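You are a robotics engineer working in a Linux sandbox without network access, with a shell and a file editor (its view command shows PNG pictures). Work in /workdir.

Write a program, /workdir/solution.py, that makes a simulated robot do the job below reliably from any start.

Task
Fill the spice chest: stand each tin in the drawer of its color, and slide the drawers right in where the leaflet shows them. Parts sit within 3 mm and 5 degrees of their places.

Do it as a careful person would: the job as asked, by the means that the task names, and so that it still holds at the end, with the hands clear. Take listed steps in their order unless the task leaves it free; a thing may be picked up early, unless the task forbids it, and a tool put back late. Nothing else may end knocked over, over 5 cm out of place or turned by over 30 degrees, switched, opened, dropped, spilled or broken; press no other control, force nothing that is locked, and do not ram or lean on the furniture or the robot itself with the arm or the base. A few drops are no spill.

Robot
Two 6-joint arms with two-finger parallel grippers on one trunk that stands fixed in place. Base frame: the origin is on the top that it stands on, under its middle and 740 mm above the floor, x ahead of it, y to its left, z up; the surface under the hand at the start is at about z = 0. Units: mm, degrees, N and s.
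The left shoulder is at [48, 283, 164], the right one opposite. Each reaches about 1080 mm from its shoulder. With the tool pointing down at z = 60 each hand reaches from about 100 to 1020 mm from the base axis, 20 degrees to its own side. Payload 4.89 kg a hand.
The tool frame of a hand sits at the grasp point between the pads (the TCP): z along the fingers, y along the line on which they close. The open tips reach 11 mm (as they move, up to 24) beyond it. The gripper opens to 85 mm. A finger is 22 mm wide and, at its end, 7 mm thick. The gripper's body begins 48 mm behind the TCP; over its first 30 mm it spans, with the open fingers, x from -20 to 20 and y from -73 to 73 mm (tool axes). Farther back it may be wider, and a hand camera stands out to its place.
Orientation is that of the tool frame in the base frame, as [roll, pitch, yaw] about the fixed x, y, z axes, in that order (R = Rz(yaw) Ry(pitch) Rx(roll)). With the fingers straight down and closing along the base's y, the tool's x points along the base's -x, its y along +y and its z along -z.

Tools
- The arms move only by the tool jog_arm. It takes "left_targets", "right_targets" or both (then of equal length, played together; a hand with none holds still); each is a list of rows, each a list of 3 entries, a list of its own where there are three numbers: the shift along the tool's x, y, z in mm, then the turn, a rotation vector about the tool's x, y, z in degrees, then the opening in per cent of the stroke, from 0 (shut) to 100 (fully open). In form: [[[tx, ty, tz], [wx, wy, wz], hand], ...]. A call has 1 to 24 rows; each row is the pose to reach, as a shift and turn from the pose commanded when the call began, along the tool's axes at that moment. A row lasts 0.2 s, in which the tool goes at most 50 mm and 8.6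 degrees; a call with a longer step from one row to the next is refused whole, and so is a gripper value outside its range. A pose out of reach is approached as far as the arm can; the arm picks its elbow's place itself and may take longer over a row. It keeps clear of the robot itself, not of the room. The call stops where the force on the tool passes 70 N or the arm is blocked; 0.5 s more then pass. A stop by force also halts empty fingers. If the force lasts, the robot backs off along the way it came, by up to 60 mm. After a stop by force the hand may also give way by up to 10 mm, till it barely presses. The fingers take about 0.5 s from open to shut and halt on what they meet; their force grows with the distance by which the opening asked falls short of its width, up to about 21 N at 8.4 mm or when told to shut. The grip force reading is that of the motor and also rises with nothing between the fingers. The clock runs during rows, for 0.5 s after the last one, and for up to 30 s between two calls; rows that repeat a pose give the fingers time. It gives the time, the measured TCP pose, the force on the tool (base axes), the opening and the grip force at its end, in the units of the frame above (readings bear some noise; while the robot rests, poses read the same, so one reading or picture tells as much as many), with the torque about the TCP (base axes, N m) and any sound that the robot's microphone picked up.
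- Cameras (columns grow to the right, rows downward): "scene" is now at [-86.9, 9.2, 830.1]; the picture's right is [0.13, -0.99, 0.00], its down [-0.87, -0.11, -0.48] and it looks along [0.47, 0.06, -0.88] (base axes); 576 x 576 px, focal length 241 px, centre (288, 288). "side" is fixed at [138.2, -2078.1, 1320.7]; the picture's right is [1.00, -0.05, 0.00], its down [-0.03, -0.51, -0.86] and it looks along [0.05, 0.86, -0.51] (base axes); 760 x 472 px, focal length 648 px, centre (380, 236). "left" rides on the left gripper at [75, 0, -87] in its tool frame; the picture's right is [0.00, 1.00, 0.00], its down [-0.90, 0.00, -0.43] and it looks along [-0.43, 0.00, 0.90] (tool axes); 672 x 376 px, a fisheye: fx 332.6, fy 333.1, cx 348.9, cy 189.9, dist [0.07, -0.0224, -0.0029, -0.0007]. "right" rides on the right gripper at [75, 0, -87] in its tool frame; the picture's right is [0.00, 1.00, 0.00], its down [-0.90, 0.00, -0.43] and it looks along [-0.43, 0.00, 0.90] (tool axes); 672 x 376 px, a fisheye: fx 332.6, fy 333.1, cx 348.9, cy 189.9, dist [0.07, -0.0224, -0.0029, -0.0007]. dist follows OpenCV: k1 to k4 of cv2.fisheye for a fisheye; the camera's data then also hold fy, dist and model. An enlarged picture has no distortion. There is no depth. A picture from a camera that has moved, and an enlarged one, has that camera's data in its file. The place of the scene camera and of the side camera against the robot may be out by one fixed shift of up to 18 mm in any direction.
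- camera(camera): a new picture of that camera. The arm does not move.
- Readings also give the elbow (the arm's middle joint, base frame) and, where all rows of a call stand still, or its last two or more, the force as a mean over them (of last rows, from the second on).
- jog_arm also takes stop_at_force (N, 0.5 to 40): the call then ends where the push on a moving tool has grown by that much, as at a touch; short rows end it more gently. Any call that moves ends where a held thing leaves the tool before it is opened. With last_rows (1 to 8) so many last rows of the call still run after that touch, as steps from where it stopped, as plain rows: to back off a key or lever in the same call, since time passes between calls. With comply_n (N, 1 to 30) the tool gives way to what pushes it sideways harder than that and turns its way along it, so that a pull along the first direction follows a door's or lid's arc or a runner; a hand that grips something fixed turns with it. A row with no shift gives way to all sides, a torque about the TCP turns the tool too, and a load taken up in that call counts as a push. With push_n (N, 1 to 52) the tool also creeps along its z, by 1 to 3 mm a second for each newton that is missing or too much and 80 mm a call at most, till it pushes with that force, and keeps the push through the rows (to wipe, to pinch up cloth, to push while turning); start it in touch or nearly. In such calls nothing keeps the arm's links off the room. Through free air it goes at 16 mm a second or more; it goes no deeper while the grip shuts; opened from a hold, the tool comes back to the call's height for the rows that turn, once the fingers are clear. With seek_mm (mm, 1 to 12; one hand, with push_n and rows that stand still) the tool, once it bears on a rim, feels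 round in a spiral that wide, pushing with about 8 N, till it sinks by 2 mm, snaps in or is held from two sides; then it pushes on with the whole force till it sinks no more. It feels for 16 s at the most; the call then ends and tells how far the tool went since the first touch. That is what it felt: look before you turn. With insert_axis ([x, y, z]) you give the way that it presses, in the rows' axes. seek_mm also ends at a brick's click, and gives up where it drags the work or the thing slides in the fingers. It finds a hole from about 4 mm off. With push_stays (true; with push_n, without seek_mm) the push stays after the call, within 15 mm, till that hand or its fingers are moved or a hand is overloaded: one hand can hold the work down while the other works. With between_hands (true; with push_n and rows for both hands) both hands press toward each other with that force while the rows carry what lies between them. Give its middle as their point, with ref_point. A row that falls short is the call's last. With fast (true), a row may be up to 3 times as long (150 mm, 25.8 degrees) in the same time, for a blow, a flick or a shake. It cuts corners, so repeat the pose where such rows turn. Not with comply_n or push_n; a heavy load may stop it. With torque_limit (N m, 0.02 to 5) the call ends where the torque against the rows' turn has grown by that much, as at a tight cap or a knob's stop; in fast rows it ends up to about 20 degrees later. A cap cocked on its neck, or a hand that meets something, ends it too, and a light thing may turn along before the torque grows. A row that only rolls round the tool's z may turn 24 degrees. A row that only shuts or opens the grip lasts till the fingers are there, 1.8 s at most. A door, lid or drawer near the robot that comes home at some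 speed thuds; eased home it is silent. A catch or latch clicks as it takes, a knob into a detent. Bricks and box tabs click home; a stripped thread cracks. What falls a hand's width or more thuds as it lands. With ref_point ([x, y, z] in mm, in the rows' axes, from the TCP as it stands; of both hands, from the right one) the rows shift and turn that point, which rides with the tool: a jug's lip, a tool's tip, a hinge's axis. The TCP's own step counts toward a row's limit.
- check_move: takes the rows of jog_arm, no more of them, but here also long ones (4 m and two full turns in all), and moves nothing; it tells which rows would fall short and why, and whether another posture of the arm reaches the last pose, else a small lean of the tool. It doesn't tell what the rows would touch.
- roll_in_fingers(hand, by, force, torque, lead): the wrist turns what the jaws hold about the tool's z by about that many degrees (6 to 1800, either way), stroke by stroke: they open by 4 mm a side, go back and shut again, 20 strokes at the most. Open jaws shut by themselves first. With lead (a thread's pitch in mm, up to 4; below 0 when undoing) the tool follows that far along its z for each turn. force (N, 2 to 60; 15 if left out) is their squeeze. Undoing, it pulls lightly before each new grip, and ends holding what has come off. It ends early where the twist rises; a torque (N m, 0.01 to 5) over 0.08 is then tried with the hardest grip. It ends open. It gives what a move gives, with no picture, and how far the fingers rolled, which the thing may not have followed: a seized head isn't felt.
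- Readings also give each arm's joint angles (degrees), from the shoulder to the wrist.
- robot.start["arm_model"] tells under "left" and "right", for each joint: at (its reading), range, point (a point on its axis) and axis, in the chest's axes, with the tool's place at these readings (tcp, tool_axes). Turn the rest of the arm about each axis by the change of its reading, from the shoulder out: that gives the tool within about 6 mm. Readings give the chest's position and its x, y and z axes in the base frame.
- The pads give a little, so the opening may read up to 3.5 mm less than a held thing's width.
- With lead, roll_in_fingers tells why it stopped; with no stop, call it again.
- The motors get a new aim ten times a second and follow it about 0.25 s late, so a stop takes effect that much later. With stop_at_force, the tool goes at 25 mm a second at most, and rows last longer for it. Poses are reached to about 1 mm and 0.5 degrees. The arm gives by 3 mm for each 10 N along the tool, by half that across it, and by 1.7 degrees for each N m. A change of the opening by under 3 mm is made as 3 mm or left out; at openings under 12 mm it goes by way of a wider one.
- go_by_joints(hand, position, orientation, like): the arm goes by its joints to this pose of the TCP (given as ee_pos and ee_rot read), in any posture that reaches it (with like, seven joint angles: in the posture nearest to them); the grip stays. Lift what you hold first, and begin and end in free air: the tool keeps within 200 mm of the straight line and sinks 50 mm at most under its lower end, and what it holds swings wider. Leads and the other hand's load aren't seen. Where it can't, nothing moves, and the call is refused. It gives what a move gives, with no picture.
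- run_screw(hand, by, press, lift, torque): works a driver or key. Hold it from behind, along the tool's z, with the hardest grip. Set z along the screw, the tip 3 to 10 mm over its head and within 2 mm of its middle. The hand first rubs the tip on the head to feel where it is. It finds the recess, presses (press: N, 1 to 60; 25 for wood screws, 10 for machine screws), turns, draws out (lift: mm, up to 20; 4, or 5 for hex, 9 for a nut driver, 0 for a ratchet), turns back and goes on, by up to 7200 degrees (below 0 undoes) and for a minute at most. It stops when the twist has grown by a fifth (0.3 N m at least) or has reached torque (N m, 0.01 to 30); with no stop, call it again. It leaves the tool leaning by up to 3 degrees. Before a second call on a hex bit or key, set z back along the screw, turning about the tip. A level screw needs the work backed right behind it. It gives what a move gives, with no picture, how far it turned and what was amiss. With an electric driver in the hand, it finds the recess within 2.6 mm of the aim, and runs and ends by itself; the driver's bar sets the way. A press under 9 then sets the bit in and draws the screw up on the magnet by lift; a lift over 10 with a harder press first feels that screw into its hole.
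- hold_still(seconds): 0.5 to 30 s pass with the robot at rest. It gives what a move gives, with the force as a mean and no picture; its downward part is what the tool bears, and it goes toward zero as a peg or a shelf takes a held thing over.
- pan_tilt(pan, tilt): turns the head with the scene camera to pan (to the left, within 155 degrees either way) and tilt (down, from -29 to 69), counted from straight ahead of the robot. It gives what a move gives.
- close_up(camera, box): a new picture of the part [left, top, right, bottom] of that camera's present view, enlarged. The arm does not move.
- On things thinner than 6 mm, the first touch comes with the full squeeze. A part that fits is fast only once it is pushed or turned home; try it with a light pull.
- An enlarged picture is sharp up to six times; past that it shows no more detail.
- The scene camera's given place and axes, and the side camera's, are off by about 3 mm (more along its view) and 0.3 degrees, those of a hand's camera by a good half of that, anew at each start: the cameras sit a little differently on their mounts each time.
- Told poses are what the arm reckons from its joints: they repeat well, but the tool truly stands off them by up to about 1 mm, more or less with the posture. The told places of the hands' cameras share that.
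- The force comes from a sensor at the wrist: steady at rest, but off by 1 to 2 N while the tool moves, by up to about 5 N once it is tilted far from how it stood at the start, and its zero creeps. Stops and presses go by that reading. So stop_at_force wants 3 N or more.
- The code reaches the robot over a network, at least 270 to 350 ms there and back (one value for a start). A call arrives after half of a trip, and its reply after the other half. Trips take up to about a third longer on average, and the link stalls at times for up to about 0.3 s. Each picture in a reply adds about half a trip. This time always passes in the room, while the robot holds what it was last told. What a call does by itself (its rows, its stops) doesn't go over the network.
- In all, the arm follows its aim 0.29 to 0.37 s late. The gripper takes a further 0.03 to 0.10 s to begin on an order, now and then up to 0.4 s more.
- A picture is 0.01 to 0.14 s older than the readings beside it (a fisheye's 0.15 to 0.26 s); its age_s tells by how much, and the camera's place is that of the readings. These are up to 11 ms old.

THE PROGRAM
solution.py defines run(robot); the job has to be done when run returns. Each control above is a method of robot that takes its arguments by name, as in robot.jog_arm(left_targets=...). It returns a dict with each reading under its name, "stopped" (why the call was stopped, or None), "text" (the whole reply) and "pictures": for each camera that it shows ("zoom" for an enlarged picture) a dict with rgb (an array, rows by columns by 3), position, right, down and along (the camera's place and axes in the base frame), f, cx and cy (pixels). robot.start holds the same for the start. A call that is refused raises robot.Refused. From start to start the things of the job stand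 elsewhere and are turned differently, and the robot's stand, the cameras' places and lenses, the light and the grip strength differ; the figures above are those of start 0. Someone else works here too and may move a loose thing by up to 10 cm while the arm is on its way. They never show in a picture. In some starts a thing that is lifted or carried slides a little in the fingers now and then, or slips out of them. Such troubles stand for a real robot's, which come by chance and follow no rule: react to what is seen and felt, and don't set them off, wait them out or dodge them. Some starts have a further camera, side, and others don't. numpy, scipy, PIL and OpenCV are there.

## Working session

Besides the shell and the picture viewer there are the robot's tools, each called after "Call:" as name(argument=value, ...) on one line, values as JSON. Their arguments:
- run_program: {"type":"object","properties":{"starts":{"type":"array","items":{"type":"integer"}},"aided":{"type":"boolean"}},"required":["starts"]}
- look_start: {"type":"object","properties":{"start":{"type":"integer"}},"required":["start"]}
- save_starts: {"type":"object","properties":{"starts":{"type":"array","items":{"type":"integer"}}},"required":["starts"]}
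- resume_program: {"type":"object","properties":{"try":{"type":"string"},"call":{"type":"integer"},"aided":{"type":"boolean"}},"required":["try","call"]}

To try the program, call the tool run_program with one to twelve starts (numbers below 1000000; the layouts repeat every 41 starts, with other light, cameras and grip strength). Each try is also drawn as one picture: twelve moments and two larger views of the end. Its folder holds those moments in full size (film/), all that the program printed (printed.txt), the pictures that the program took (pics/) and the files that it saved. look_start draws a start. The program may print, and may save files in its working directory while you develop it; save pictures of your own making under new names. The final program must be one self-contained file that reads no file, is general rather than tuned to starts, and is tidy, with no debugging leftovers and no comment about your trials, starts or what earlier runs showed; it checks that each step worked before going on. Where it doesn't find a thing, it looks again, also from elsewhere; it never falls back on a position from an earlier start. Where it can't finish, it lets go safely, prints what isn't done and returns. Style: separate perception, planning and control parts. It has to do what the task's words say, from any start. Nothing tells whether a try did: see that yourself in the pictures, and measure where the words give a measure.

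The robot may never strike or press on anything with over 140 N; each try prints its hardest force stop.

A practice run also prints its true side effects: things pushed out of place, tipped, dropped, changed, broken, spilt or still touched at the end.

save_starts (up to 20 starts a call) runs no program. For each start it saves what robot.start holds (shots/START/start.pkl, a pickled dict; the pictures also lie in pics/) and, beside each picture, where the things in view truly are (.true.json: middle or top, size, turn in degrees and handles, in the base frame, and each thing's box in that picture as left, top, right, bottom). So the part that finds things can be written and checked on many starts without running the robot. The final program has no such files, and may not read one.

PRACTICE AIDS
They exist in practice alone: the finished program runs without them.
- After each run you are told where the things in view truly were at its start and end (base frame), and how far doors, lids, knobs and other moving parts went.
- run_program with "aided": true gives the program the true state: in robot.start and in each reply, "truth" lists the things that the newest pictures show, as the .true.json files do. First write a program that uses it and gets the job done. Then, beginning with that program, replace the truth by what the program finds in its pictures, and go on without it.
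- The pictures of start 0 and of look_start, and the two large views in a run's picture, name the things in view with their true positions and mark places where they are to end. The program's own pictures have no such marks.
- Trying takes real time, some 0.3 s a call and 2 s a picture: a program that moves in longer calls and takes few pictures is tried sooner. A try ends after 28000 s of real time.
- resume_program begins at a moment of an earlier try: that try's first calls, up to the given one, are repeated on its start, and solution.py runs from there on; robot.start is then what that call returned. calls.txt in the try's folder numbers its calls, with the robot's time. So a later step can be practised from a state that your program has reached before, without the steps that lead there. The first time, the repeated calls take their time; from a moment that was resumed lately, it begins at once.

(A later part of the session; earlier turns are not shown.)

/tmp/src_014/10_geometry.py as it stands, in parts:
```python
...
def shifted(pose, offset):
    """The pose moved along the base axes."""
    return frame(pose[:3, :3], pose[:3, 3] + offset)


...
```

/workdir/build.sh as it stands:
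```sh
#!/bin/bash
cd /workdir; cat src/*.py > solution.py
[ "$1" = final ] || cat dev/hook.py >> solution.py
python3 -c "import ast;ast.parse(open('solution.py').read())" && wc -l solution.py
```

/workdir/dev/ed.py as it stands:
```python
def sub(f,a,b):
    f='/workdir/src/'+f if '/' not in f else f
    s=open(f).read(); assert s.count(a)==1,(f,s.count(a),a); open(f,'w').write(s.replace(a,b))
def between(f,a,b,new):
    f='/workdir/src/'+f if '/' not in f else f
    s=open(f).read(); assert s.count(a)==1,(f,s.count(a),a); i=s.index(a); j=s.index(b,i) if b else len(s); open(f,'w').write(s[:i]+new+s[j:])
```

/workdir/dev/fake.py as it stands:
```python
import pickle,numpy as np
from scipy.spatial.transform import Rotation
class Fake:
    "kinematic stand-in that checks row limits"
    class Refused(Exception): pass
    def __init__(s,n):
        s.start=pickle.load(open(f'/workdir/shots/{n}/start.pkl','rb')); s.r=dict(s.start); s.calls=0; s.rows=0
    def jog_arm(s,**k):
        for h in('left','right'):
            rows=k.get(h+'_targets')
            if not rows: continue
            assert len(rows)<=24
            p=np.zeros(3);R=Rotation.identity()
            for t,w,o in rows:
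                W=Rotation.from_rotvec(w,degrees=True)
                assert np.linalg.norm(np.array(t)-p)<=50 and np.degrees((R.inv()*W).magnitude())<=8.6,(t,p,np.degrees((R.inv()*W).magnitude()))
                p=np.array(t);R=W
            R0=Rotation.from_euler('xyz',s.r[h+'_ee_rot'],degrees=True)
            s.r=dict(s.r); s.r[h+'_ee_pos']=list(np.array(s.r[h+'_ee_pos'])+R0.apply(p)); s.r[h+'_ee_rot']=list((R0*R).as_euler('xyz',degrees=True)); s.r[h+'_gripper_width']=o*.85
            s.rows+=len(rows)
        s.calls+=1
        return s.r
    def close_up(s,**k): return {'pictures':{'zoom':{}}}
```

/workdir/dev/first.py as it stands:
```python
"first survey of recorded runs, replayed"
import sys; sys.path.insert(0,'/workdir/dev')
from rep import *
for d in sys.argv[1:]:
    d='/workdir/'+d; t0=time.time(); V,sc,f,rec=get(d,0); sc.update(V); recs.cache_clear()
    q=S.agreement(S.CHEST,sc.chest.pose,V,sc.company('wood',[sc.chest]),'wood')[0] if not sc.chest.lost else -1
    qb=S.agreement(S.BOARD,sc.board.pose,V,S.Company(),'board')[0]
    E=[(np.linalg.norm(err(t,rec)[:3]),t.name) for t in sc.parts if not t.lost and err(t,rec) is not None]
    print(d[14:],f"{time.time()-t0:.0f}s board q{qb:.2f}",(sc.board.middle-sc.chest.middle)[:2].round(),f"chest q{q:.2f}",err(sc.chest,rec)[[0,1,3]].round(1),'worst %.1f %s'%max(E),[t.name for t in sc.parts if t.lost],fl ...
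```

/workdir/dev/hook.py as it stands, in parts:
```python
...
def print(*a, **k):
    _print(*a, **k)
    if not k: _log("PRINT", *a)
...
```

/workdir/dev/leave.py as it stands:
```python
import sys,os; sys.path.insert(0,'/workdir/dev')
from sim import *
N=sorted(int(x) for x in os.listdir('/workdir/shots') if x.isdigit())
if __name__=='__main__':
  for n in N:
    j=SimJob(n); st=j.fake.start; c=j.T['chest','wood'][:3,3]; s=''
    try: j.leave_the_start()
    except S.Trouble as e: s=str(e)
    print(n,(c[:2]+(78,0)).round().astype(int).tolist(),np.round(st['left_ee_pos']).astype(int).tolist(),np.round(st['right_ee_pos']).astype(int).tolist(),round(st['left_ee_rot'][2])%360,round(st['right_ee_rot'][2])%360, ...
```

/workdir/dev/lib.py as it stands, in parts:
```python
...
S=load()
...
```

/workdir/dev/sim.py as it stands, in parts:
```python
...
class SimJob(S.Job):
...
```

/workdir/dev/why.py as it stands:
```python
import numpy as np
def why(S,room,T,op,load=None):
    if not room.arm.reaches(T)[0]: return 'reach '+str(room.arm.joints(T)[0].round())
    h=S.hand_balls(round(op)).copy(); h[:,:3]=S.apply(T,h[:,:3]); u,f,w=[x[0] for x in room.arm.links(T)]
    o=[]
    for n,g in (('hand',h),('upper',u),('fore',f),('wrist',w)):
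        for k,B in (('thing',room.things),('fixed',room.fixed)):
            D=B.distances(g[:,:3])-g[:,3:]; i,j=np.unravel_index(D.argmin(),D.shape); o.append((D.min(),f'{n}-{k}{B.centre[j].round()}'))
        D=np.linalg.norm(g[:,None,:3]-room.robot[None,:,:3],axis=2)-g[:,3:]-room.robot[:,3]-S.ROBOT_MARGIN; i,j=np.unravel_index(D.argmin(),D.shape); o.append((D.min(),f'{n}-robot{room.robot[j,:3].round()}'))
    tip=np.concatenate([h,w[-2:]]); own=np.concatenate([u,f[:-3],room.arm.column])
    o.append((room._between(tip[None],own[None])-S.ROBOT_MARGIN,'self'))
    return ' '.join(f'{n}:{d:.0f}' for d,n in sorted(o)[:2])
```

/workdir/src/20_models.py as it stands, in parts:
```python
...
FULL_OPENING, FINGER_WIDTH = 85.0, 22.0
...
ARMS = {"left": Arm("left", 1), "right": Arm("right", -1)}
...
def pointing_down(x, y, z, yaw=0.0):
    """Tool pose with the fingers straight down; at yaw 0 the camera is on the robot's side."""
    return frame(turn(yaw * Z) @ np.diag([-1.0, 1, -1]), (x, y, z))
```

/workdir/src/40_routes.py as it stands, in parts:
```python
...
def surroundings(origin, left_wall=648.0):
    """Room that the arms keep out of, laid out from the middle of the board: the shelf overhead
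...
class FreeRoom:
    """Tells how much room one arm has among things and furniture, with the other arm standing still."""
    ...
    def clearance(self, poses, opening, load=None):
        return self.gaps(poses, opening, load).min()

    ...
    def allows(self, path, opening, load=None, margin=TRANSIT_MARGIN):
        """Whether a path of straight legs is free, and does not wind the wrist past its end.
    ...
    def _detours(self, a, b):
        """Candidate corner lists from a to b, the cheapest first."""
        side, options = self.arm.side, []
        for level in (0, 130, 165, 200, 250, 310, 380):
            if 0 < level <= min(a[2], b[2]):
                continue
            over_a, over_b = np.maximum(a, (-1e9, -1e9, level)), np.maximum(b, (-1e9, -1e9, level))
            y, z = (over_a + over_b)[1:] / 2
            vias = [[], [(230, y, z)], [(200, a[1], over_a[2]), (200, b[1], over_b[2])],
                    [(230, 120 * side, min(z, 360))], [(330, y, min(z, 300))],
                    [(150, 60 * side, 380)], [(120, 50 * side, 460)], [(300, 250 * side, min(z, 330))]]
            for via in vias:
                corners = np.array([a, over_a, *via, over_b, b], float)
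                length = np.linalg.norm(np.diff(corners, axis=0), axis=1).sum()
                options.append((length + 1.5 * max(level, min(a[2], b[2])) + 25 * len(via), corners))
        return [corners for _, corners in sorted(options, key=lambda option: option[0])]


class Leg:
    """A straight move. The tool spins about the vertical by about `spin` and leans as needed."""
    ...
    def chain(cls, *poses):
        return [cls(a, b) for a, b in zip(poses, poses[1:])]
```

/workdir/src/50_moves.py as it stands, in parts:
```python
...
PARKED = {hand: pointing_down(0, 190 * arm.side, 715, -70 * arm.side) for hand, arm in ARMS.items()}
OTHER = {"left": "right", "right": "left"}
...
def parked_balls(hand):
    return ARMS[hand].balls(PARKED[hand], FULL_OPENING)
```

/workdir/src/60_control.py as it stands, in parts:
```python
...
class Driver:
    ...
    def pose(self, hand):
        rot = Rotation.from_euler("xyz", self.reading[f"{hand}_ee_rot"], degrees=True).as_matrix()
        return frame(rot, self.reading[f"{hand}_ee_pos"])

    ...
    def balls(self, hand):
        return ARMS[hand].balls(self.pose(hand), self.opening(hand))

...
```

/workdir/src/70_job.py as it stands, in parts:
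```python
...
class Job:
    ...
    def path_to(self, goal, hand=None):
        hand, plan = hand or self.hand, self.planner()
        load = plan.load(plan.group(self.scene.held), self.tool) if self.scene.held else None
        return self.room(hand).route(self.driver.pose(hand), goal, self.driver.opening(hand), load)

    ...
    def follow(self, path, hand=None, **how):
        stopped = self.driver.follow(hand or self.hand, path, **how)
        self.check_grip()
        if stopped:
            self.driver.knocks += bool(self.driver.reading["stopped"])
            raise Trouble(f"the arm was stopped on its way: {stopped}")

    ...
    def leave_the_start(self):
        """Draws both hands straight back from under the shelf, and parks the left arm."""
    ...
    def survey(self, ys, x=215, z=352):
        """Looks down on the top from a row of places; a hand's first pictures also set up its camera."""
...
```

```bash
cd /workdir; python3 - <<'E'
import sys; sys.path.insert(0,'/workdir/dev')
from ed import *
between('src/70_job.py','''            for x in range(230, int(pose[0, 3]), 20):''','''        if self.path_to(PARKED["left"]''','''            ends = [shifted(pose, (x - pose[0, 3]) * X) for x in range(230, int(pose[0, 3]), 20)]
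            ends.sort(key=lambda end: end[0, 3] - 4 * min(alone.clearance(end, FULL_OPENING), 10))
            paths = (Leg.chain(pose, end) for end in ends)
            path = next((path for path in paths if alone.allows(path, FULL_OPENING)), None)
            if path:
                self.follow(path, hand)
''')
E
./build.sh; python3 dev/leave.py | grep -v "\[0, 230\] $"; cat > dev/leave2.py <<'E'
import sys,os; sys.path.insert(0,'/workdir/dev')
from leave import *
bad=0; tot=0
for seed in range(int(sys.argv[1]),int(sys.argv[2])):
    rs=np.random.RandomState(seed); n=N[rs.randint(len(N))]; j=SimJob(n); r=j.fake.r
    for h in S.ARMS: r[h+'_ee_pos']=list(np.array(r[h+'_ee_pos'])+rs.uniform(-1,1,3)*(45,45,25))
    j.driver.reading=r
    if min(S.FreeRoom(S.ARMS[h],S.NOTHING,S.NOTHING,j.driver.balls(S.OTHER[h])).clearance(j.driver.pose(h),85) for h in S.ARMS)<-5: continue
    p=[np.round(r[h+'_ee_pos']).tolist() for h in S.ARMS]; tot+=1; seen=[]
    j.scene.update=lambda v,f=(): seen.append(len(v))
    try: j.leave_the_start(); j.survey(60-np.array([240,80,-80,-270])); s='' if seen==[4] else str(seen)
    except S.Trouble as e: s=str(e)
    if s: bad+=1; print(seed,n,p,[j.driver.pose(h)[:3,3].round().tolist() for h in S.ARMS],s,flush=True)
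print(bad,tot)
E
export OMP_NUM_THREADS=1 OPENBLAS_NUM_THREADS=1; (timeout 500 python3 dev/leave2.py 0 250 > /tmp/a.txt 2>&1 & timeout 500 python3 dev/leave2.py 250 500 > /tmp/b.txt 2>&1; wait); cat /tmp/a.txt /tmp/b.txt
```

```text
2283 solution.py
2 [408, 100] [605, 482, 362] [372, -111, 383] 180 180 -> [230, 0] there is no free way for the arm
9 [408, 0] [557, 66, 315] [578, -448, 359] 180 180 -> [0, 290] 
14 [408, 0] [463, 105, 379] [617, -459, 343] 180 180 -> [0, 290] 
23 [408, 150] [156, 665, 343] [387, 35, 345] 180 180 -> [0, 0] 
27 [408, 0] [557, 64, 355] [586, -476, 343] 180 180 -> [0, 270] 
31 [358, 0] [554, 84, 359] [487, -382, 319] 180 180 -> [0, 250] 
34 [408, 150] [170, 662, 367] [388, -18, 382] 180 180 -> [0, 0] 
38 [408, 150] [152, 646, 393] [473, 37, 278] 180 180 -> [0, 0] 
5012 [408, 0] [555, 80, 362] [565, -432, 332] 180 180 -> [0, 290] 
5016 [408, 0] [544, 135, 362] [480, -384, 393] 180 180 -> [0, 250] 
5017 [408, 100] [632, 490, 330] [386, -46, 374] 180 180 -> [230, 0] there is no free way for the arm
12 11 [[576.0, 491.0, 325.0], [575.0, -96.0, 286.0]] [[230.0, 491.0, 325.0], [0.0, -190.0, 715.0]] there is no free way for the arm
89 19 [[534.0, 486.0, 296.0], [571.0, -74.0, 298.0]] [[230.0, 486.0, 296.0], [-0.0, -190.0, 715.0]] there is no free way for the arm
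127 9 [[517.0, 74.0, 325.0], [621.0, -492.0, 353.0]] [[0.0, 190.0, 715.0], [230.0, -492.0, 353.0]] []
143 14 [[488.0, 143.0, 396.0], [596.0, -474.0, 343.0]] [[-0.0, 190.0, 715.0], [250.0, -474.0, 343.0]] []
146 27 [[575.0, 83.0, 363.0], [591.0, -472.0, 366.0]] [[0.0, 190.0, 715.0], [230.0, -472.0, 366.0]] []
154 9 [[570.0, 102.0, 333.0], [559.0, -483.0, 366.0]] [[0.0, 190.0, 715.0], [230.0, -483.0, 366.0]] []
202 19 [[506.0, 487.0, 300.0], [549.0, -69.0, 297.0]] [[230.0, 487.0, 300.0], [0.0, -190.0, 715.0]] there is no free way for the arm
242 14 [[438.0, 97.0, 379.0], [580.0, -475.0, 354.0]] [[0.0, 190.0, 715.0], [230.0, -475.0, 354.0]] []
8 250
252 27 [[589.0, 107.0, 364.0], [607.0, -487.0, 319.0]] [[0.0, 190.0, 715.0], [230.0, -487.0, 319.0]] []
253 11 [[583.0, 484.0, 358.0], [523.0, -119.0, 293.0]] [[230.0, 484.0, 358.0], [0.0, -190.0, 715.0]] there is no free way for the arm
334 2 [[646.0, 493.0, 356.0], [358.0, -93.0, 361.0]] [[230.0, 493.0, 356.0], [0.0, -190.0, 715.0]] there is no free way for the arm
352 2 [[638.0, 483.0, 353.0], [405.0, -98.0, 370.0]] [[230.0, 483.0, 353.0], [0.0, -190.0, 715.0]] there is no free way for the arm
358 9 [[531.0, 51.0, 337.0], [551.0, -477.0, 381.0]] [[0.0, 190.0, 715.0], [230.0, -477.0, 381.0]] []
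362 27 [[601.0, 76.0, 370.0], [584.0, -498.0, 349.0]] [[0.0, 190.0, 715.0], [230.0, -498.0, 349.0]] []
381 9 [[550.0, 50.0, 303.0], [560.0, -480.0, 351.0]] [[0.0, 190.0, 715.0], [230.0, -480.0, 351.0]] []
399 14 [[422.0, 84.0, 396.0], [655.0, -474.0, 363.0]] [[0.0, 190.0, 715.0], [230.0, -474.0, 363.0]] []
408 27 [[525.0, 58.0, 370.0], [593.0, -470.0, 361.0]] [[0.0, 190.0, 715.0], [250.0, -470.0, 361.0]] []
437 11 [[623.0, 499.0, 355.0], [591.0, -56.0, 288.0]] [[230.0, 499.0, 355.0], [0.0, -190.0, 715.0]] there is no free way for the arm
456 27 [[601.0, 32.0, 347.0], [567.0, -508.0, 334.0]] [[0.0, 190.0, 715.0], [230.0, -508.0, 334.0]] []
481 14 [[484.0, 76.0, 363.0], [629.0, -479.0, 335.0]] [[0.0, 190.0, 715.0], [230.0, -479.0, 335.0]] []
12 250
```

```bash
cd /workdir; cat > /tmp/c.py <<'E'
import sys; sys.path.insert(0,'/workdir/dev')
from sim import *
r=S.FreeRoom(S.ARMS['left'],S.UNSEEN_WORK,S.surroundings((298,0,0)),S.parked_balls('right'))
for z in (270,330,390):
    print('z',z,'   y:',list(range(300,561,30)))
    for x in range(190,400,20): print(x,[int(max(-99,r.clearance(S.pointing_down(x,y,z),85))) for y in range(300,561,30)])
print(why(S,r,S.pointing_down(230,450,330),85),why(S,r,S.pointing_down(330,480,330),85))
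E
python3 /tmp/c.py
```

```text
z 270    y: [300, 330, 360, 390, 420, 450, 480, 510, 540]
190 [13, 12, -38, -99, -99, -99, 5, 11, 18]
210 [13, 12, 12, -75, -50, -41, -26, 0, 20]
230 [14, 12, 12, -25, -67, -36, -8, 3, 20]
250 [14, 12, 12, 6, -38, -40, -9, 17, 19]
270 [14, 12, 12, 12, -9, -23, -8, 13, 16]
290 [14, 12, 12, 12, 12, -1, 5, 12, 13]
310 [15, 12, 12, 12, 12, 12, 12, 12, 12]
330 [15, 12, 12, 12, 12, 12, 12, 12, 12]
350 [15, 12, 12, 12, 12, 12, 12, 12, 12]
370 [15, 12, 12, 12, 12, 12, 12, 12, 12]
390 [15, 12, 12, 12, 12, 12, 12, 12, 12]
z 330    y: [300, 330, 360, 390, 420, 450, 480, 510, 540]
190 [13, 12, -45, -99, -99, -99, 11, 17, 19]
210 [13, 12, 12, -66, -34, -23, -7, 15, 20]
230 [14, 12, 12, -24, -52, -19, 8, 16, 20]
250 [14, 12, 12, 7, -29, -26, 4, 17, 19]
270 [14, 12, 12, 12, -4, -12, 4, 13, 16]
290 [14, 12, 12, 12, 12, 7, 12, 12, 13]
310 [15, 12, 12, 12, 12, 12, 12, 12, 12]
330 [11, 11, 11, 11, 11, 11, 11, 11, 11]
350 [4, 4, 4, 4, 4, 4, 4, 4, 4]
370 [3, 3, 3, 3, 3, 3, 3, 3, 3]
390 [-16, -16, -16, -16, -16, -16, -16, -16, -16]
z 390    y: [300, 330, 360, 390, 420, 450, 480, 510, 540]
190 [13, 12, -44, -99, -99, -99, 15, 18, 20]
210 [13, 12, 11, -50, -13, -3, 13, 30, 20]
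230 [14, 12, 12, -16, -31, 2, 19, 21, 20]
250 [14, 12, 12, 11, -14, -5, 13, 17, 19]
270 [4, 4, 4, 4, 4, 4, 4, 4, 4]
290 [-9, -9, -9, -9, -9, -9, -9, -9, -9]
310 [-14, -14, -14, -14, -14, -14, -14, -14, -14]
330 [-17, -17, -17, -17, -17, -17, -17, -17, -17]
350 [-37, -37, -37, -37, -37, -37, -37, -37, -37]
370 [-56, -56, -56, -56, -56, -56, -56, -56, -56]
390 [-56, -56, -56, -56, -56, -56, -56, -56, -56]
fore-robot[-73.   0. 391.]:-10 upper-robot[-73.   0. 391.]:10 wrist-fixed[ 784.    0. 1066.]:11 upper-thing[345.   0.  44.]:12
```

```bash
cd /workdir; python3 - <<'E'
import sys; sys.path.insert(0,'/workdir/dev')
from ed import *
sub('src/40_routes.py','''                    [(230, 120 * side, min(z, 360))], [(330, y, min(z, 300))],
''','''                    [(310, a[1], min(over_a[2], 320)), (310, b[1], min(over_b[2], 320))],
                    [(230, 120 * side, min(z, 360))], [(330, y, min(z, 300))],
''')
E
./build.sh; python3 dev/leave.py | grep -v "\] $"; export OMP_NUM_THREADS=1 OPENBLAS_NUM_THREADS=1; (timeout 500 python3 dev/leave2.py 0 350 > /tmp/a.txt 2>&1 & timeout 500 python3 dev/leave2.py 350 700 > /tmp/b.txt 2>&1; wait); cat /tmp/a.txt /tmp/b.txt
```

```text
2284 solution.py
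0 350
0 350
```

Call:
run_program(starts=[28,20,5017,30,32,33,34,36,37,38,39,40], aided=true)

```text
start 28: the program ran to its end; ended at 741 s after 343 calls; force stops 0; side effects: none; picture: runs/020_start28/film.png
truly, at the start (base frame, mm): red spice drawer middle [173.0, -121.0, 43.0], turned 10.0 degrees; cinnamon tin middle [307.0, 396.0, 36.0], turned -172.0 degrees; yellow spice drawer middle [146.0, 287.0, 43.0], turned -155.0 degrees; ginger tin middle [306.0, -149.0, 36.0], turned 138.0 degrees; blue spice drawer middle [217.0, -251.0, 43.0], turned -59.0 degrees; cloves tin middle [329.0, 280.0, 36.0], turned -90.0 degrees; green spice drawer middle [139.0, -6.0, 43.0], turned 111.0 degrees; nutmeg tin middle [224.0, 396.0, 36.0], turned 131.0 degrees; cream spice drawer middle [219.0, 141.0, 43.0], turned 9.0 degrees; allspice tin middle [339.0, -80.0, 36.0], turned -90.0 degrees; spice chest leaflet middle [587.0, -226.0, 133.0], turned -86.0 degrees; spice chest middle [359.0, 100.0, 107.0], turned -90.0 degrees; birch pastry board middle [299.0, 100.0, 7.0], turned -90.0 degrees
truly, at the end (base frame, mm): red spice drawer middle [341.0, 163.0, 71.0], turned -90.0 degrees; cinnamon tin middle [348.0, 164.0, 68.0], turned 90.0 degrees; yellow spice drawer middle [341.0, 100.0, 71.0], turned -90.0 degrees; ginger tin middle [351.0, 100.0, 68.0], turned -90.0 degrees; blue spice drawer middle [341.0, 36.0, 71.0], turned -90.0 degrees; cloves tin middle [351.0, 36.0, 68.0], turned -90.0 degrees; green spice drawer middle [381.0, 131.0, 134.0], turned -90.0 degrees; nutmeg tin middle [391.0, 130.0, 131.0], turned -90.0 degrees; cream spice drawer middle [381.0, 67.0, 134.0], turned -90.0 degrees; allspice tin middle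 [389.0, 67.0, 131.0], turned -90.0 degrees; spice chest middle [359.0, 100.0, 107.0], turned -90.0 degrees; birch pastry board middle [299.0, 100.0, 7.0], turned -90.0 degrees
All five drawers are filled and in.

start 20: the program ran to its end; ended at 796 s after 357 calls; force stops 0; side effects: none; picture: runs/020_start20/film.png
truly, at the start (base frame, mm): red spice drawer middle [155.0, -34.0, 34.0], turned 180.0 degrees; cinnamon tin middle [348.0, 432.0, 36.0], turned -45.0 degrees; yellow spice drawer middle [246.0, 340.0, 43.0], turned -90.0 degrees; ginger tin middle [381.0, -128.0, 36.0], turned -46.0 degrees; blue spice drawer middle [248.0, -189.0, 43.0], turned 142.0 degrees; cloves tin middle [346.0, 320.0, 36.0], turned 58.0 degrees; green spice drawer middle [254.0, 54.0, 43.0], turned -149.0 degrees; nutmeg tin middle [228.0, 450.0, 36.0], turned -125.0 degrees; cream spice drawer middle [153.0, 248.0, 29.0], turned -167.0 degrees; allspice tin middle [389.0, -30.0, 36.0], turned -90.0 degrees; spice chest leaflet middle [626.0, -196.0, 133.0], turned -90.0 degrees; spice chest middle [409.0, 150.0, 107.0], turned -90.0 degrees; birch pastry board middle [349.0, 150.0, 7.0], turned -90.0 degrees
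truly, at the end (base frame, mm): red spice drawer middle [391.0, 212.0, 71.0], turned -90.0 degrees; cinnamon tin middle [400.0, 211.0, 68.0], turned -90.0 degrees; yellow spice drawer middle [391.0, 149.0, 71.0], turned -90.0 degrees; ginger tin middle [400.0, 148.0, 68.0], turned -90.0 degrees; blue spice drawer middle [391.0, 86.0, 71.0], turned -90.0 degrees; cloves tin middle [400.0, 87.0, 68.0], turned 91.0 degrees; green spice drawer middle [431.0, 181.0, 134.0], turned -90.0 degrees; nutmeg tin middle [440.0, 181.0, 131.0], turned -90.0 degrees; cream spice drawer middle [431.0, 117.0, 134.0], turned -90.0 degrees; spice chest middle [409.0, 150.0, 107.0], turned -90.0 degrees; birch pastry board middle [349.0, 150.0, 7.0], turned -90.0 degrees
truly, parts that move: red gift box left inner wall turns from 90 (shut) to 0 (open) degrees: 0 at the start, 0 to 0 on the way, 0 at the end
All five drawers are filled and in.

start 5017: the program ran to its end; ended at 757 s after 332 calls; force stops 0; side effects: none; picture: runs/020_start5017/film.png
truly, at the start (base frame, mm): red spice drawer middle [167.0, -91.0, 38.0], turned 88.0 degrees; cinnamon tin middle [343.0, 440.0, 36.0], turned 120.0 degrees; yellow spice drawer middle [246.0, 290.0, 43.0], turned -90.0 degrees; ginger tin middle [282.0, -168.0, 36.0], turned 138.0 degrees; blue spice drawer middle [161.0, -211.0, 36.0], turned 19.0 degrees; cloves tin middle [396.0, 316.0, 36.0], turned 93.0 degrees; green spice drawer middle [147.0, 78.0, 35.0], turned 52.0 degrees; nutmeg tin middle [227.0, 364.0, 36.0], turned -40.0 degrees; cream spice drawer middle [267.0, 191.0, 43.0], turned -155.0 degrees; allspice tin middle [360.0, -80.0, 36.0], turned -120.0 degrees; spice chest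 middle [409.0, 100.0, 107.0], turned -90.0 degrees; birch pastry board middle [349.0, 100.0, 7.0], turned -90.0 degrees; spice chest leaflet middle [638.0, -191.0, 133.0], turned -87.0 degrees
truly, at the end (base frame, mm): red spice drawer middle [391.0, 162.0, 71.0], turned -90.0 degrees; cinnamon tin middle [400.0, 163.0, 68.0], turned 89.0 degrees; yellow spice drawer middle [391.0, 100.0, 71.0], turned -90.0 degrees; ginger tin middle [400.0, 99.0, 68.0], turned 91.0 degrees; blue spice drawer middle [391.0, 36.0, 71.0], turned -90.0 degrees; cloves tin middle [400.0, 35.0, 68.0], turned 91.0 degrees; green spice drawer middle [431.0, 132.0, 134.0], turned -90.0 degrees; nutmeg tin middle [440.0, 132.0, 131.0], turned -90.0 degrees; cream spice drawer middle [431.0, 68.0, 134.0], turned -90.0 degrees; allspice tin middle [441.0, 68.0, 131.0], turned -91.0 degrees; spice chest middle [409.0, 100.0, 107.0], turned -90.0 degrees; birch pastry board middle [349.0, 100.0, 7.0], turned -90.0 degrees
truly, parts that move: red gift box left inner wall turns from 90 (shut) to 0 (open) degrees: 0 at the start, 0 to 0 on the way, 0 at the end
All five drawers are filled and in.

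start 30: the program ran to its end; ended at 752 s after 347 calls; force stops 0; side effects: none; picture: runs/020_start30/film.png
truly, at the start (base frame, mm): red spice drawer middle [170.0, -89.0, 39.0], turned 50.0 degrees; cinnamon tin middle [368.0, 381.0, 36.0], turned 117.0 degrees; yellow spice drawer middle [246.0, 290.0, 43.0], turned -90.0 degrees; ginger tin middle [374.0, -138.0, 36.0], turned 143.0 degrees; blue spice drawer middle [264.0, -249.0, 43.0], turned -15.0 degrees; cloves tin middle [397.0, 295.0, 36.0], turned -150.0 degrees; green spice drawer middle [235.0, 39.0, 43.0], turned -99.0 degrees; nutmeg tin middle [244.0, 433.0, 36.0], turned 57.0 degrees; cream spice drawer middle [162.0, 197.0, 38.0], turned 104.0 degrees; allspice tin middle [407.0, -55.0, 36.0], turned 175.0 degrees; spice chest middle [409.0, 100.0, 107.0], turned -90.0 degrees; spice chest leaflet middle [653.0, -156.0, 133.0], turned -90.0 degrees; birch pastry board middle [349.0, 100.0, 7.0], turned -90.0 degrees
truly, at the end (base frame, mm): red spice drawer middle [391.0, 163.0, 71.0], turned -90.0 degrees; cinnamon tin middle [399.0, 162.0, 68.0], turned 89.0 degrees; yellow spice drawer middle [391.0, 99.0, 71.0], turned -90.0 degrees; ginger tin middle [400.0, 99.0, 68.0], turned 89.0 degrees; blue spice drawer middle [391.0, 36.0, 71.0], turned -90.0 degrees; cloves tin middle [400.0, 35.0, 68.0], turned -91.0 degrees; green spice drawer middle [431.0, 131.0, 134.0], turned -90.0 degrees; nutmeg tin middle [439.0, 131.0, 131.0], turned 90.0 degrees; cream spice drawer middle [431.0, 67.0, 134.0], turned -90.0 degrees; allspice tin middle [440.0, 67.0, 131.0], turned -91.0 degrees; spice chest middle [409.0, 100.0, 107.0], turned -90.0 degrees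; birch pastry board middle [349.0, 100.0, 7.0], turned -90.0 degrees
truly, parts that move: red gift box left inner wall turns from 90 (shut) to 0 (open) degrees: 0 at the start, 0 to 0 on the way, 0 at the end
All five drawers are filled and in.

start 32: the program ran to its end; ended at 789 s after 370 calls; force stops 0; side effects: none; picture: runs/020_start32/film.png
truly, at the start (base frame, mm): red spice drawer middle [266.0, -83.0, 43.0], turned -90.0 degrees; cinnamon tin middle [293.0, 380.0, 36.0], turned 153.0 degrees; yellow spice drawer middle [242.0, 291.0, 43.0], turned 93.0 degrees; ginger tin middle [407.0, -157.0, 36.0], turned -177.0 degrees; blue spice drawer middle [262.0, -259.0, 43.0], turned 80.0 degrees; cloves tin middle [340.0, 292.0, 36.0], turned -115.0 degrees; green spice drawer middle [168.0, 24.0, 37.0], turned 173.0 degrees; nutmeg tin middle [206.0, 388.0, 36.0], turned 156.0 degrees; cream spice drawer middle [176.0, 141.0, 40.0], turned -31.0 degrees; allspice tin middle [389.0, -80.0, 36.0], turned -90.0 degrees; spice chest leaflet middle [627.0, -201.0, 133.0], turned -88.0 degrees; spice chest middle [409.0, 100.0, 107.0], turned -90.0 degrees
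truly, at the end (base frame, mm): red spice drawer middle [391.0, 162.0, 71.0], turned -90.0 degrees; cinnamon tin middle [401.0, 162.0, 68.0], turned 89.0 degrees; yellow spice drawer middle [391.0, 99.0, 71.0], turned -90.0 degrees; ginger tin middle [401.0, 99.0, 68.0], turned 90.0 degrees; blue spice drawer middle [391.0, 35.0, 71.0], turned -90.0 degrees; cloves tin middle [400.0, 36.0, 68.0], turned -90.0 degrees; green spice drawer middle [431.0, 131.0, 134.0], turned -90.0 degrees; nutmeg tin middle [440.0, 131.0, 131.0], turned -90.0 degrees; cream spice drawer middle [431.0, 67.0, 134.0], turned -90.0 degrees; allspice tin middle [440.0, 67.0, 131.0], turned 90.0 degrees; spice chest middle [409.0, 100.0, 107.0], turned -90.0 degrees; birch pastry board middle [349.0, 100.0, 7.0], turned -90.0 degrees
truly, parts that move: red gift box left inner wall turns from 90 (shut) to 0 (open) degrees: 0 at the start, 0 to 0 on the way, 0 at the end
Red drawer: the red drawer slipped out of the fingers.
All five drawers are filled and in.

start 33: the program ran to its end; ended at 732 s after 336 calls; force stops 0; side effects: none; picture: runs/020_start33/film.png
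truly, at the start (base frame, mm): red spice drawer middle [191.0, -136.0, 43.0], turned 106.0 degrees; cinnamon tin middle [288.0, 378.0, 36.0], turned -49.0 degrees; yellow spice drawer middle [92.0, 288.0, 29.0], turned -139.0 degrees; ginger tin middle [361.0, -153.0, 36.0], turned 122.0 degrees; blue spice drawer middle [141.0, -269.0, 43.0], turned 161.0 degrees; cloves tin middle [232.0, 270.0, 36.0], turned 84.0 degrees; green spice drawer middle [175.0, 6.0, 43.0], turned 103.0 degrees; nutmeg tin middle [195.0, 353.0, 36.0], turned 97.0 degrees; cream spice drawer middle [163.0, 141.0, 43.0], turned -42.0 degrees; allspice tin middle [347.0, -60.0, 36.0], turned 176.0 degrees; spice chest leaflet middle [600.0, -113.0, 133.0], turned -91.0 degrees; spice chest middle [359.0, 100.0, 107.0], turned -90.0 degrees; birch pastry board middle [299.0, 100.0, 7.0], turned -90.0 degrees
truly, at the end (base frame, mm): red spice drawer middle [341.0, 163.0, 71.0], turned -90.0 degrees; cinnamon tin middle [350.0, 162.0, 68.0], turned 90.0 degrees; yellow spice drawer middle [341.0, 100.0, 71.0], turned -90.0 degrees; ginger tin middle [350.0, 100.0, 68.0], turned 89.0 degrees; blue spice drawer middle [341.0, 35.0, 71.0], turned -90.0 degrees; cloves tin middle [349.0, 35.0, 68.0], turned 90.0 degrees; green spice drawer middle [381.0, 131.0, 134.0], turned -90.0 degrees; nutmeg tin middle [390.0, 133.0, 131.0], turned 90.0 degrees; cream spice drawer middle [381.0, 68.0, 134.0], turned -90.0 degrees; allspice tin middle [390.0, 68.0, 131.0], turned 89.0 degrees; spice chest middle [359.0, 100.0, 107.0], turned -90.0 degrees; birch pastry board middle [299.0, 100.0, 7.0], turned -90.0 degrees
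truly, parts that move: red gift box left inner wall turns from 90 (shut) to 0 (open) degrees: 0 at the start, 0 to 0 on the way, 0 at the end; red gift box left wall top turns from 90 (shut) to 0 (open) degrees: 0 at the start, 0 to 0 on the way, 0 at the end
All five drawers are filled and in.

start 34: the program ran to its end; ended at 913 s after 422 calls; force stops 0; side effects: none; picture: runs/020_start34/film.png
truly, at the start (base frame, mm): red spice drawer middle [172.0, -77.0, 38.0], turned -87.0 degrees; cinnamon tin middle [366.0, 391.0, 36.0], turned -1.0 degrees; yellow spice drawer middle [209.0, 357.0, 43.0], turned -163.0 degrees; ginger tin middle [337.0, -123.0, 36.0], turned 156.0 degrees; blue spice drawer middle [209.0, -181.0, 43.0], turned -111.0 degrees; cloves tin middle [416.0, 314.0, 36.0], turned -171.0 degrees; green spice drawer middle [144.0, 115.0, 29.0], turned 53.0 degrees; nutmeg tin middle [253.0, 459.0, 36.0], turned 22.0 degrees; cream spice drawer middle [148.0, 242.0, 29.0], turned 51.0 degrees; allspice tin middle [389.0, -30.0, 36.0], turned -90.0 degrees; spice chest middle [409.0, 150.0, 107.0], turned -90.0 degrees; birch pastry board middle [349.0, 150.0, 7.0], turned -90.0 degrees; spice chest leaflet middle [635.0, -171.0, 133.0], turned -92.0 degrees
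truly, at the end (base frame, mm): red spice drawer middle [391.0, 212.0, 71.0], turned -90.0 degrees; cinnamon tin middle [402.0, 213.0, 68.0], turned 90.0 degrees; yellow spice drawer middle [391.0, 149.0, 71.0], turned -90.0 degrees; ginger tin middle [400.0, 149.0, 68.0], turned 90.0 degrees; blue spice drawer middle [391.0, 86.0, 71.0], turned -90.0 degrees; cloves tin middle [399.0, 86.0, 68.0], turned -91.0 degrees; green spice drawer middle [431.0, 181.0, 134.0], turned -90.0 degrees; nutmeg tin middle [439.0, 181.0, 131.0], turned -91.0 degrees; cream spice drawer middle [431.0, 117.0, 134.0], turned -90.0 degrees; allspice tin middle [441.0, 117.0, 131.0], turned -89.0 degrees; spice chest middle [409.0, 150.0, 107.0], turned -90.0 degrees; birch pastry board middle [349.0, 150.0, 7.0], turned -90.0 degrees
truly, parts that move: red gift box left inner wall turns from 90 (shut) to 0 (open) degrees: 0 at the start, 0 to 0 on the way, 0 at the end
Red tin: the fingers did not close on the red tin as they should.
All five drawers are filled and in.

start 36: the program ran to its end; ended at 850 s after 386 calls; force stops 0; side effects: none; picture: runs/020_start36/film.png
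truly, at the start (base frame, mm): red spice drawer middle [196.0, -90.0, 43.0], turned -90.0 degrees; cinnamon tin middle [296.0, 415.0, 36.0], turned -8.0 degrees; yellow spice drawer middle [101.0, 284.0, 29.0], turned 160.0 degrees; ginger tin middle [336.0, -139.0, 36.0], turned 87.0 degrees; blue spice drawer middle [223.0, -218.0, 43.0], turned -8.0 degrees; cloves tin middle [297.0, 274.0, 36.0], turned 123.0 degrees; green spice drawer middle [177.0, 9.0, 43.0], turned 38.0 degrees; nutmeg tin middle [220.0, 373.0, 36.0], turned -59.0 degrees; cream spice drawer middle [103.0, 152.0, 35.0], turned 162.0 degrees; allspice tin middle [339.0, -80.0, 36.0], turned -90.0 degrees; spice chest leaflet middle [594.0, -199.0, 133.0], turned -88.0 degrees; spice chest middle [359.0, 100.0, 107.0], turned -90.0 degrees; birch pastry board middle [299.0, 100.0, 7.0], turned -90.0 degrees
truly, at the end (base frame, mm): red spice drawer middle [341.0, 163.0, 71.0], turned -90.0 degrees; cinnamon tin middle [348.0, 162.0, 68.0], turned -90.0 degrees; yellow spice drawer middle [341.0, 99.0, 71.0], turned -90.0 degrees; ginger tin middle [350.0, 100.0, 68.0], turned 90.0 degrees; blue spice drawer middle [341.0, 36.0, 71.0], turned -90.0 degrees; cloves tin middle [349.0, 36.0, 68.0], turned 89.0 degrees; green spice drawer middle [381.0, 132.0, 134.0], turned -90.0 degrees; nutmeg tin middle [389.0, 131.0, 131.0], turned -91.0 degrees; cream spice drawer middle [381.0, 68.0, 134.0], turned -90.0 degrees; allspice tin middle [390.0, 68.0, 131.0], turned -90.0 degrees; spice chest middle [359.0, 100.0, 107.0], turned -90.0 degrees; birch pastry board middle [299.0, 100.0, 7.0], turned -90.0 degrees
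Yellow drawer: the yellow drawer cannot go where it was meant to.
Cream tin: the cream tin slipped out of the fingers.
All five drawers are filled and in.

start 37: the program ran to its end; ended at 688 s after 326 calls; force stops 0; side effects: none; picture: runs/020_start37/film.png
truly, at the start (base frame, mm): red spice drawer middle [263.0, -141.0, 43.0], turned -134.0 degrees; cinnamon tin middle [367.0, 374.0, 36.0], turned -88.0 degrees; yellow spice drawer middle [153.0, 297.0, 29.0], turned 6.0 degrees; ginger tin middle [369.0, -160.0, 36.0], turned -90.0 degrees; blue spice drawer middle [250.0, -296.0, 39.0], turned -50.0 degrees; cloves tin middle [341.0, 263.0, 36.0], turned 108.0 degrees; green spice drawer middle [221.0, 1.0, 43.0], turned 129.0 degrees; nutmeg tin middle [259.0, 380.0, 36.0], turned -90.0 degrees; cream spice drawer middle [224.0, 161.0, 43.0], turned 40.0 degrees; allspice tin middle [389.0, -80.0, 36.0], turned -90.0 degrees; spice chest leaflet middle [633.0, -155.0, 133.0], turned -91.0 degrees; spice chest middle [409.0, 100.0, 107.0], turned -90.0 degrees
truly, at the end (base frame, mm): red spice drawer middle [391.0, 162.0, 71.0], turned -90.0 degrees; cinnamon tin middle [399.0, 163.0, 68.0], turned -91.0 degrees; yellow spice drawer middle [391.0, 99.0, 71.0], turned -90.0 degrees; ginger tin middle [400.0, 99.0, 68.0], turned -91.0 degrees; blue spice drawer middle [391.0, 36.0, 71.0], turned -90.0 degrees; cloves tin middle [400.0, 36.0, 68.0], turned 89.0 degrees; green spice drawer middle [431.0, 131.0, 134.0], turned -90.0 degrees; nutmeg tin middle [439.0, 131.0, 131.0], turned -91.0 degrees; cream spice drawer middle [431.0, 67.0, 134.0], turned -90.0 degrees; allspice tin middle [440.0, 68.0, 131.0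], turned -91.0 degrees; spice chest middle [409.0, 100.0, 107.0], turned -90.0 degrees; birch pastry board middle [349.0, 100.0, 7.0], turned -90.0 degrees
truly, parts that move: red gift box left inner wall turns from 90 (shut) to 0 (open) degrees: 0 at the start, 0 to 0 on the way, 0 at the end
All five drawers are filled and in.

start 38: the program ran to its end; ended at 728 s after 337 calls; force stops 0; side effects: none; picture: runs/020_start38/film.png
truly, at the start (base frame, mm): red spice drawer middle [171.0, -25.0, 38.0], turned 6.0 degrees; cinnamon tin middle [365.0, 444.0, 36.0], turned -58.0 degrees; yellow spice drawer middle [223.0, 342.0, 43.0], turned -93.0 degrees; ginger tin middle [283.0, -117.0, 36.0], turned 72.0 degrees; blue spice drawer middle [173.0, -164.0, 39.0], turned -137.0 degrees; cloves tin middle [379.0, 330.0, 36.0], turned -90.0 degrees; green spice drawer middle [235.0, 108.0, 43.0], turned 46.0 degrees; nutmeg tin middle [226.0, 457.0, 36.0], turned 128.0 degrees; cream spice drawer middle [246.0, 240.0, 43.0], turned -90.0 degrees; allspice tin middle [401.0, -84.0, 36.0], turned 3.0 degrees; spice chest middle [409.0, 150.0, 107.0], turned -90.0 degrees; spice chest leaflet middle [648.0, -150.0, 133.0], turned -90.0 degrees; birch pastry board middle [349.0, 150.0, 7.0], turned -90.0 degrees
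truly, at the end (base frame, mm): red spice drawer middle [391.0, 212.0, 71.0], turned -90.0 degrees; cinnamon tin middle [399.0, 211.0, 68.0], turned -90.0 degrees; yellow spice drawer middle [391.0, 149.0, 71.0], turned -90.0 degrees; ginger tin middle [400.0, 148.0, 68.0], turned 89.0 degrees; blue spice drawer middle [391.0, 86.0, 71.0], turned -90.0 degrees; cloves tin middle [399.0, 85.0, 68.0], turned -90.0 degrees; green spice drawer middle [431.0, 181.0, 134.0], turned -90.0 degrees; nutmeg tin middle [440.0, 182.0, 131.0], turned 89.0 degrees; cream spice drawer middle [431.0, 117.0, 134.0], turned -90.0 degrees; allspice tin middle [439.0, 118.0, 131.0], turned 91.0 degrees; spice chest middle [409.0, 150.0, 107.0], turned -90.0 degrees; birch pastry board middle [349.0, 150.0, 7.0], turned -90.0 degrees
truly, parts that move: red gift box left inner wall turns from 90 (shut) to 0 (open) degrees: 0 at the start, 0 to 0 on the way, 0 at the end
All five drawers are filled and in.

start 39: the program ran to its end; ended at 824 s after 395 calls; force stops 0; side effects: none; picture: runs/020_start39/film.png
truly, at the start (base frame, mm): red spice drawer middle [148.0, -86.0, 29.0], turned 24.0 degrees; cinnamon tin middle [349.0, 360.0, 36.0], turned -90.0 degrees; yellow spice drawer middle [232.0, 310.0, 43.0], turned 67.0 degrees; ginger tin middle [341.0, -151.0, 36.0], turned 159.0 degrees; blue spice drawer middle [200.0, -257.0, 43.0], turned -76.0 degrees; cloves tin middle [408.0, 258.0, 36.0], turned 165.0 degrees; green spice drawer middle [237.0, 44.0, 43.0], turned -178.0 degrees; nutmeg tin middle [240.0, 405.0, 36.0], turned 149.0 degrees; cream spice drawer middle [210.0, 179.0, 43.0], turned 14.0 degrees; allspice tin middle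 [389.0, -80.0, 36.0], turned -90.0 degrees; spice chest middle [409.0, 100.0, 107.0], turned -90.0 degrees; birch pastry board middle [349.0, 100.0, 7.0], turned -90.0 degrees; spice chest leaflet middle [632.0, -215.0, 133.0], turned -88.0 degrees
truly, at the end (base frame, mm): red spice drawer middle [391.0, 163.0, 71.0], turned -90.0 degrees; cinnamon tin middle [400.0, 164.0, 68.0], turned -89.0 degrees; yellow spice drawer middle [391.0, 100.0, 71.0], turned -90.0 degrees; ginger tin middle [399.0, 100.0, 68.0], turned 90.0 degrees; blue spice drawer middle [391.0, 37.0, 71.0], turned -90.0 degrees; cloves tin middle [398.0, 37.0, 68.0], turned 90.0 degrees; green spice drawer middle [431.0, 132.0, 134.0], turned -90.0 degrees; nutmeg tin middle [440.0, 132.0, 131.0], turned -91.0 degrees; cream spice drawer middle [431.0, 68.0, 134.0], turned -90.0 degrees; allspice tin middle [440.0, 67.0, 131.0], turned -90.0 degrees; spice chest middle [409.0, 100.0, 107.0], turned -90.0 degrees; birch pastry board middle [349.0, 100.0, 7.0], turned -90.0 degrees
truly, parts that move: red gift box left inner wall turns from 90 (shut) to 0 (open) degrees: 0 at the start, 0 to 0 on the way, 0 at the end
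Yellow drawer: the yellow drawer slipped out of the fingers.
Blue drawer: the blue drawer slipped out of the fingers.
All five drawers are filled and in.

start 40: the program ran to its end; ended at 827 s after 375 calls; force stops 0; side effects: none; picture: runs/020_start40/film.png
truly, at the start (base frame, mm): red spice drawer middle [168.0, -186.0, 43.0], turned -119.0 degrees; cinnamon tin middle [256.0, 312.0, 36.0], turned -23.0 degrees; yellow spice drawer middle [114.0, 193.0, 38.0], turned 93.0 degrees; ginger tin middle [309.0, -239.0, 36.0], turned -2.0 degrees; blue spice drawer middle [155.0, -303.0, 43.0], turned -78.0 degrees; cloves tin middle [318.0, 154.0, 36.0], turned -84.0 degrees; green spice drawer middle [200.0, -34.0, 43.0], turned 51.0 degrees; nutmeg tin middle [125.0, 264.0, 32.0], turned 38.0 degrees; cream spice drawer middle [216.0, 119.0, 43.0], turned 6.0 degrees; allspice tin middle [335.0, -161.0, 36.0], turned 94.0 degrees; spice chest leaflet middle [591.0, -259.0, 133.0], turned -88.0 degrees; spice chest middle [359.0, 0.0, 107.0], turned -90.0 degrees; birch pastry board middle [299.0, 0.0, 7.0], turned -90.0 degrees
truly, at the end (base frame, mm): red spice drawer middle [341.0, 63.0, 71.0], turned -90.0 degrees; cinnamon tin middle [349.0, 64.0, 68.0], turned -90.0 degrees; yellow spice drawer middle [341.0, 0.0, 71.0], turned -90.0 degrees; ginger tin middle [350.0, -1.0, 68.0], turned 90.0 degrees; blue spice drawer middle [341.0, -64.0, 71.0], turned -90.0 degrees; cloves tin middle [350.0, -65.0, 68.0], turned -91.0 degrees; green spice drawer middle [381.0, 31.0, 134.0], turned -90.0 degrees; nutmeg tin middle [390.0, 32.0, 131.0], turned 90.0 degrees; cream spice drawer middle [381.0, -32.0, 134.0], turned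 -90.0 degrees; allspice tin middle [390.0, -31.0, 131.0], turned 89.0 degrees; spice chest middle [359.0, 0.0, 107.0], turned -90.0 degrees; birch pastry board middle [299.0, 0.0, 7.0], turned -90.0 degrees
Cream drawer: the cream drawer cannot go where it was meant to.
All five drawers are filled and in.
```

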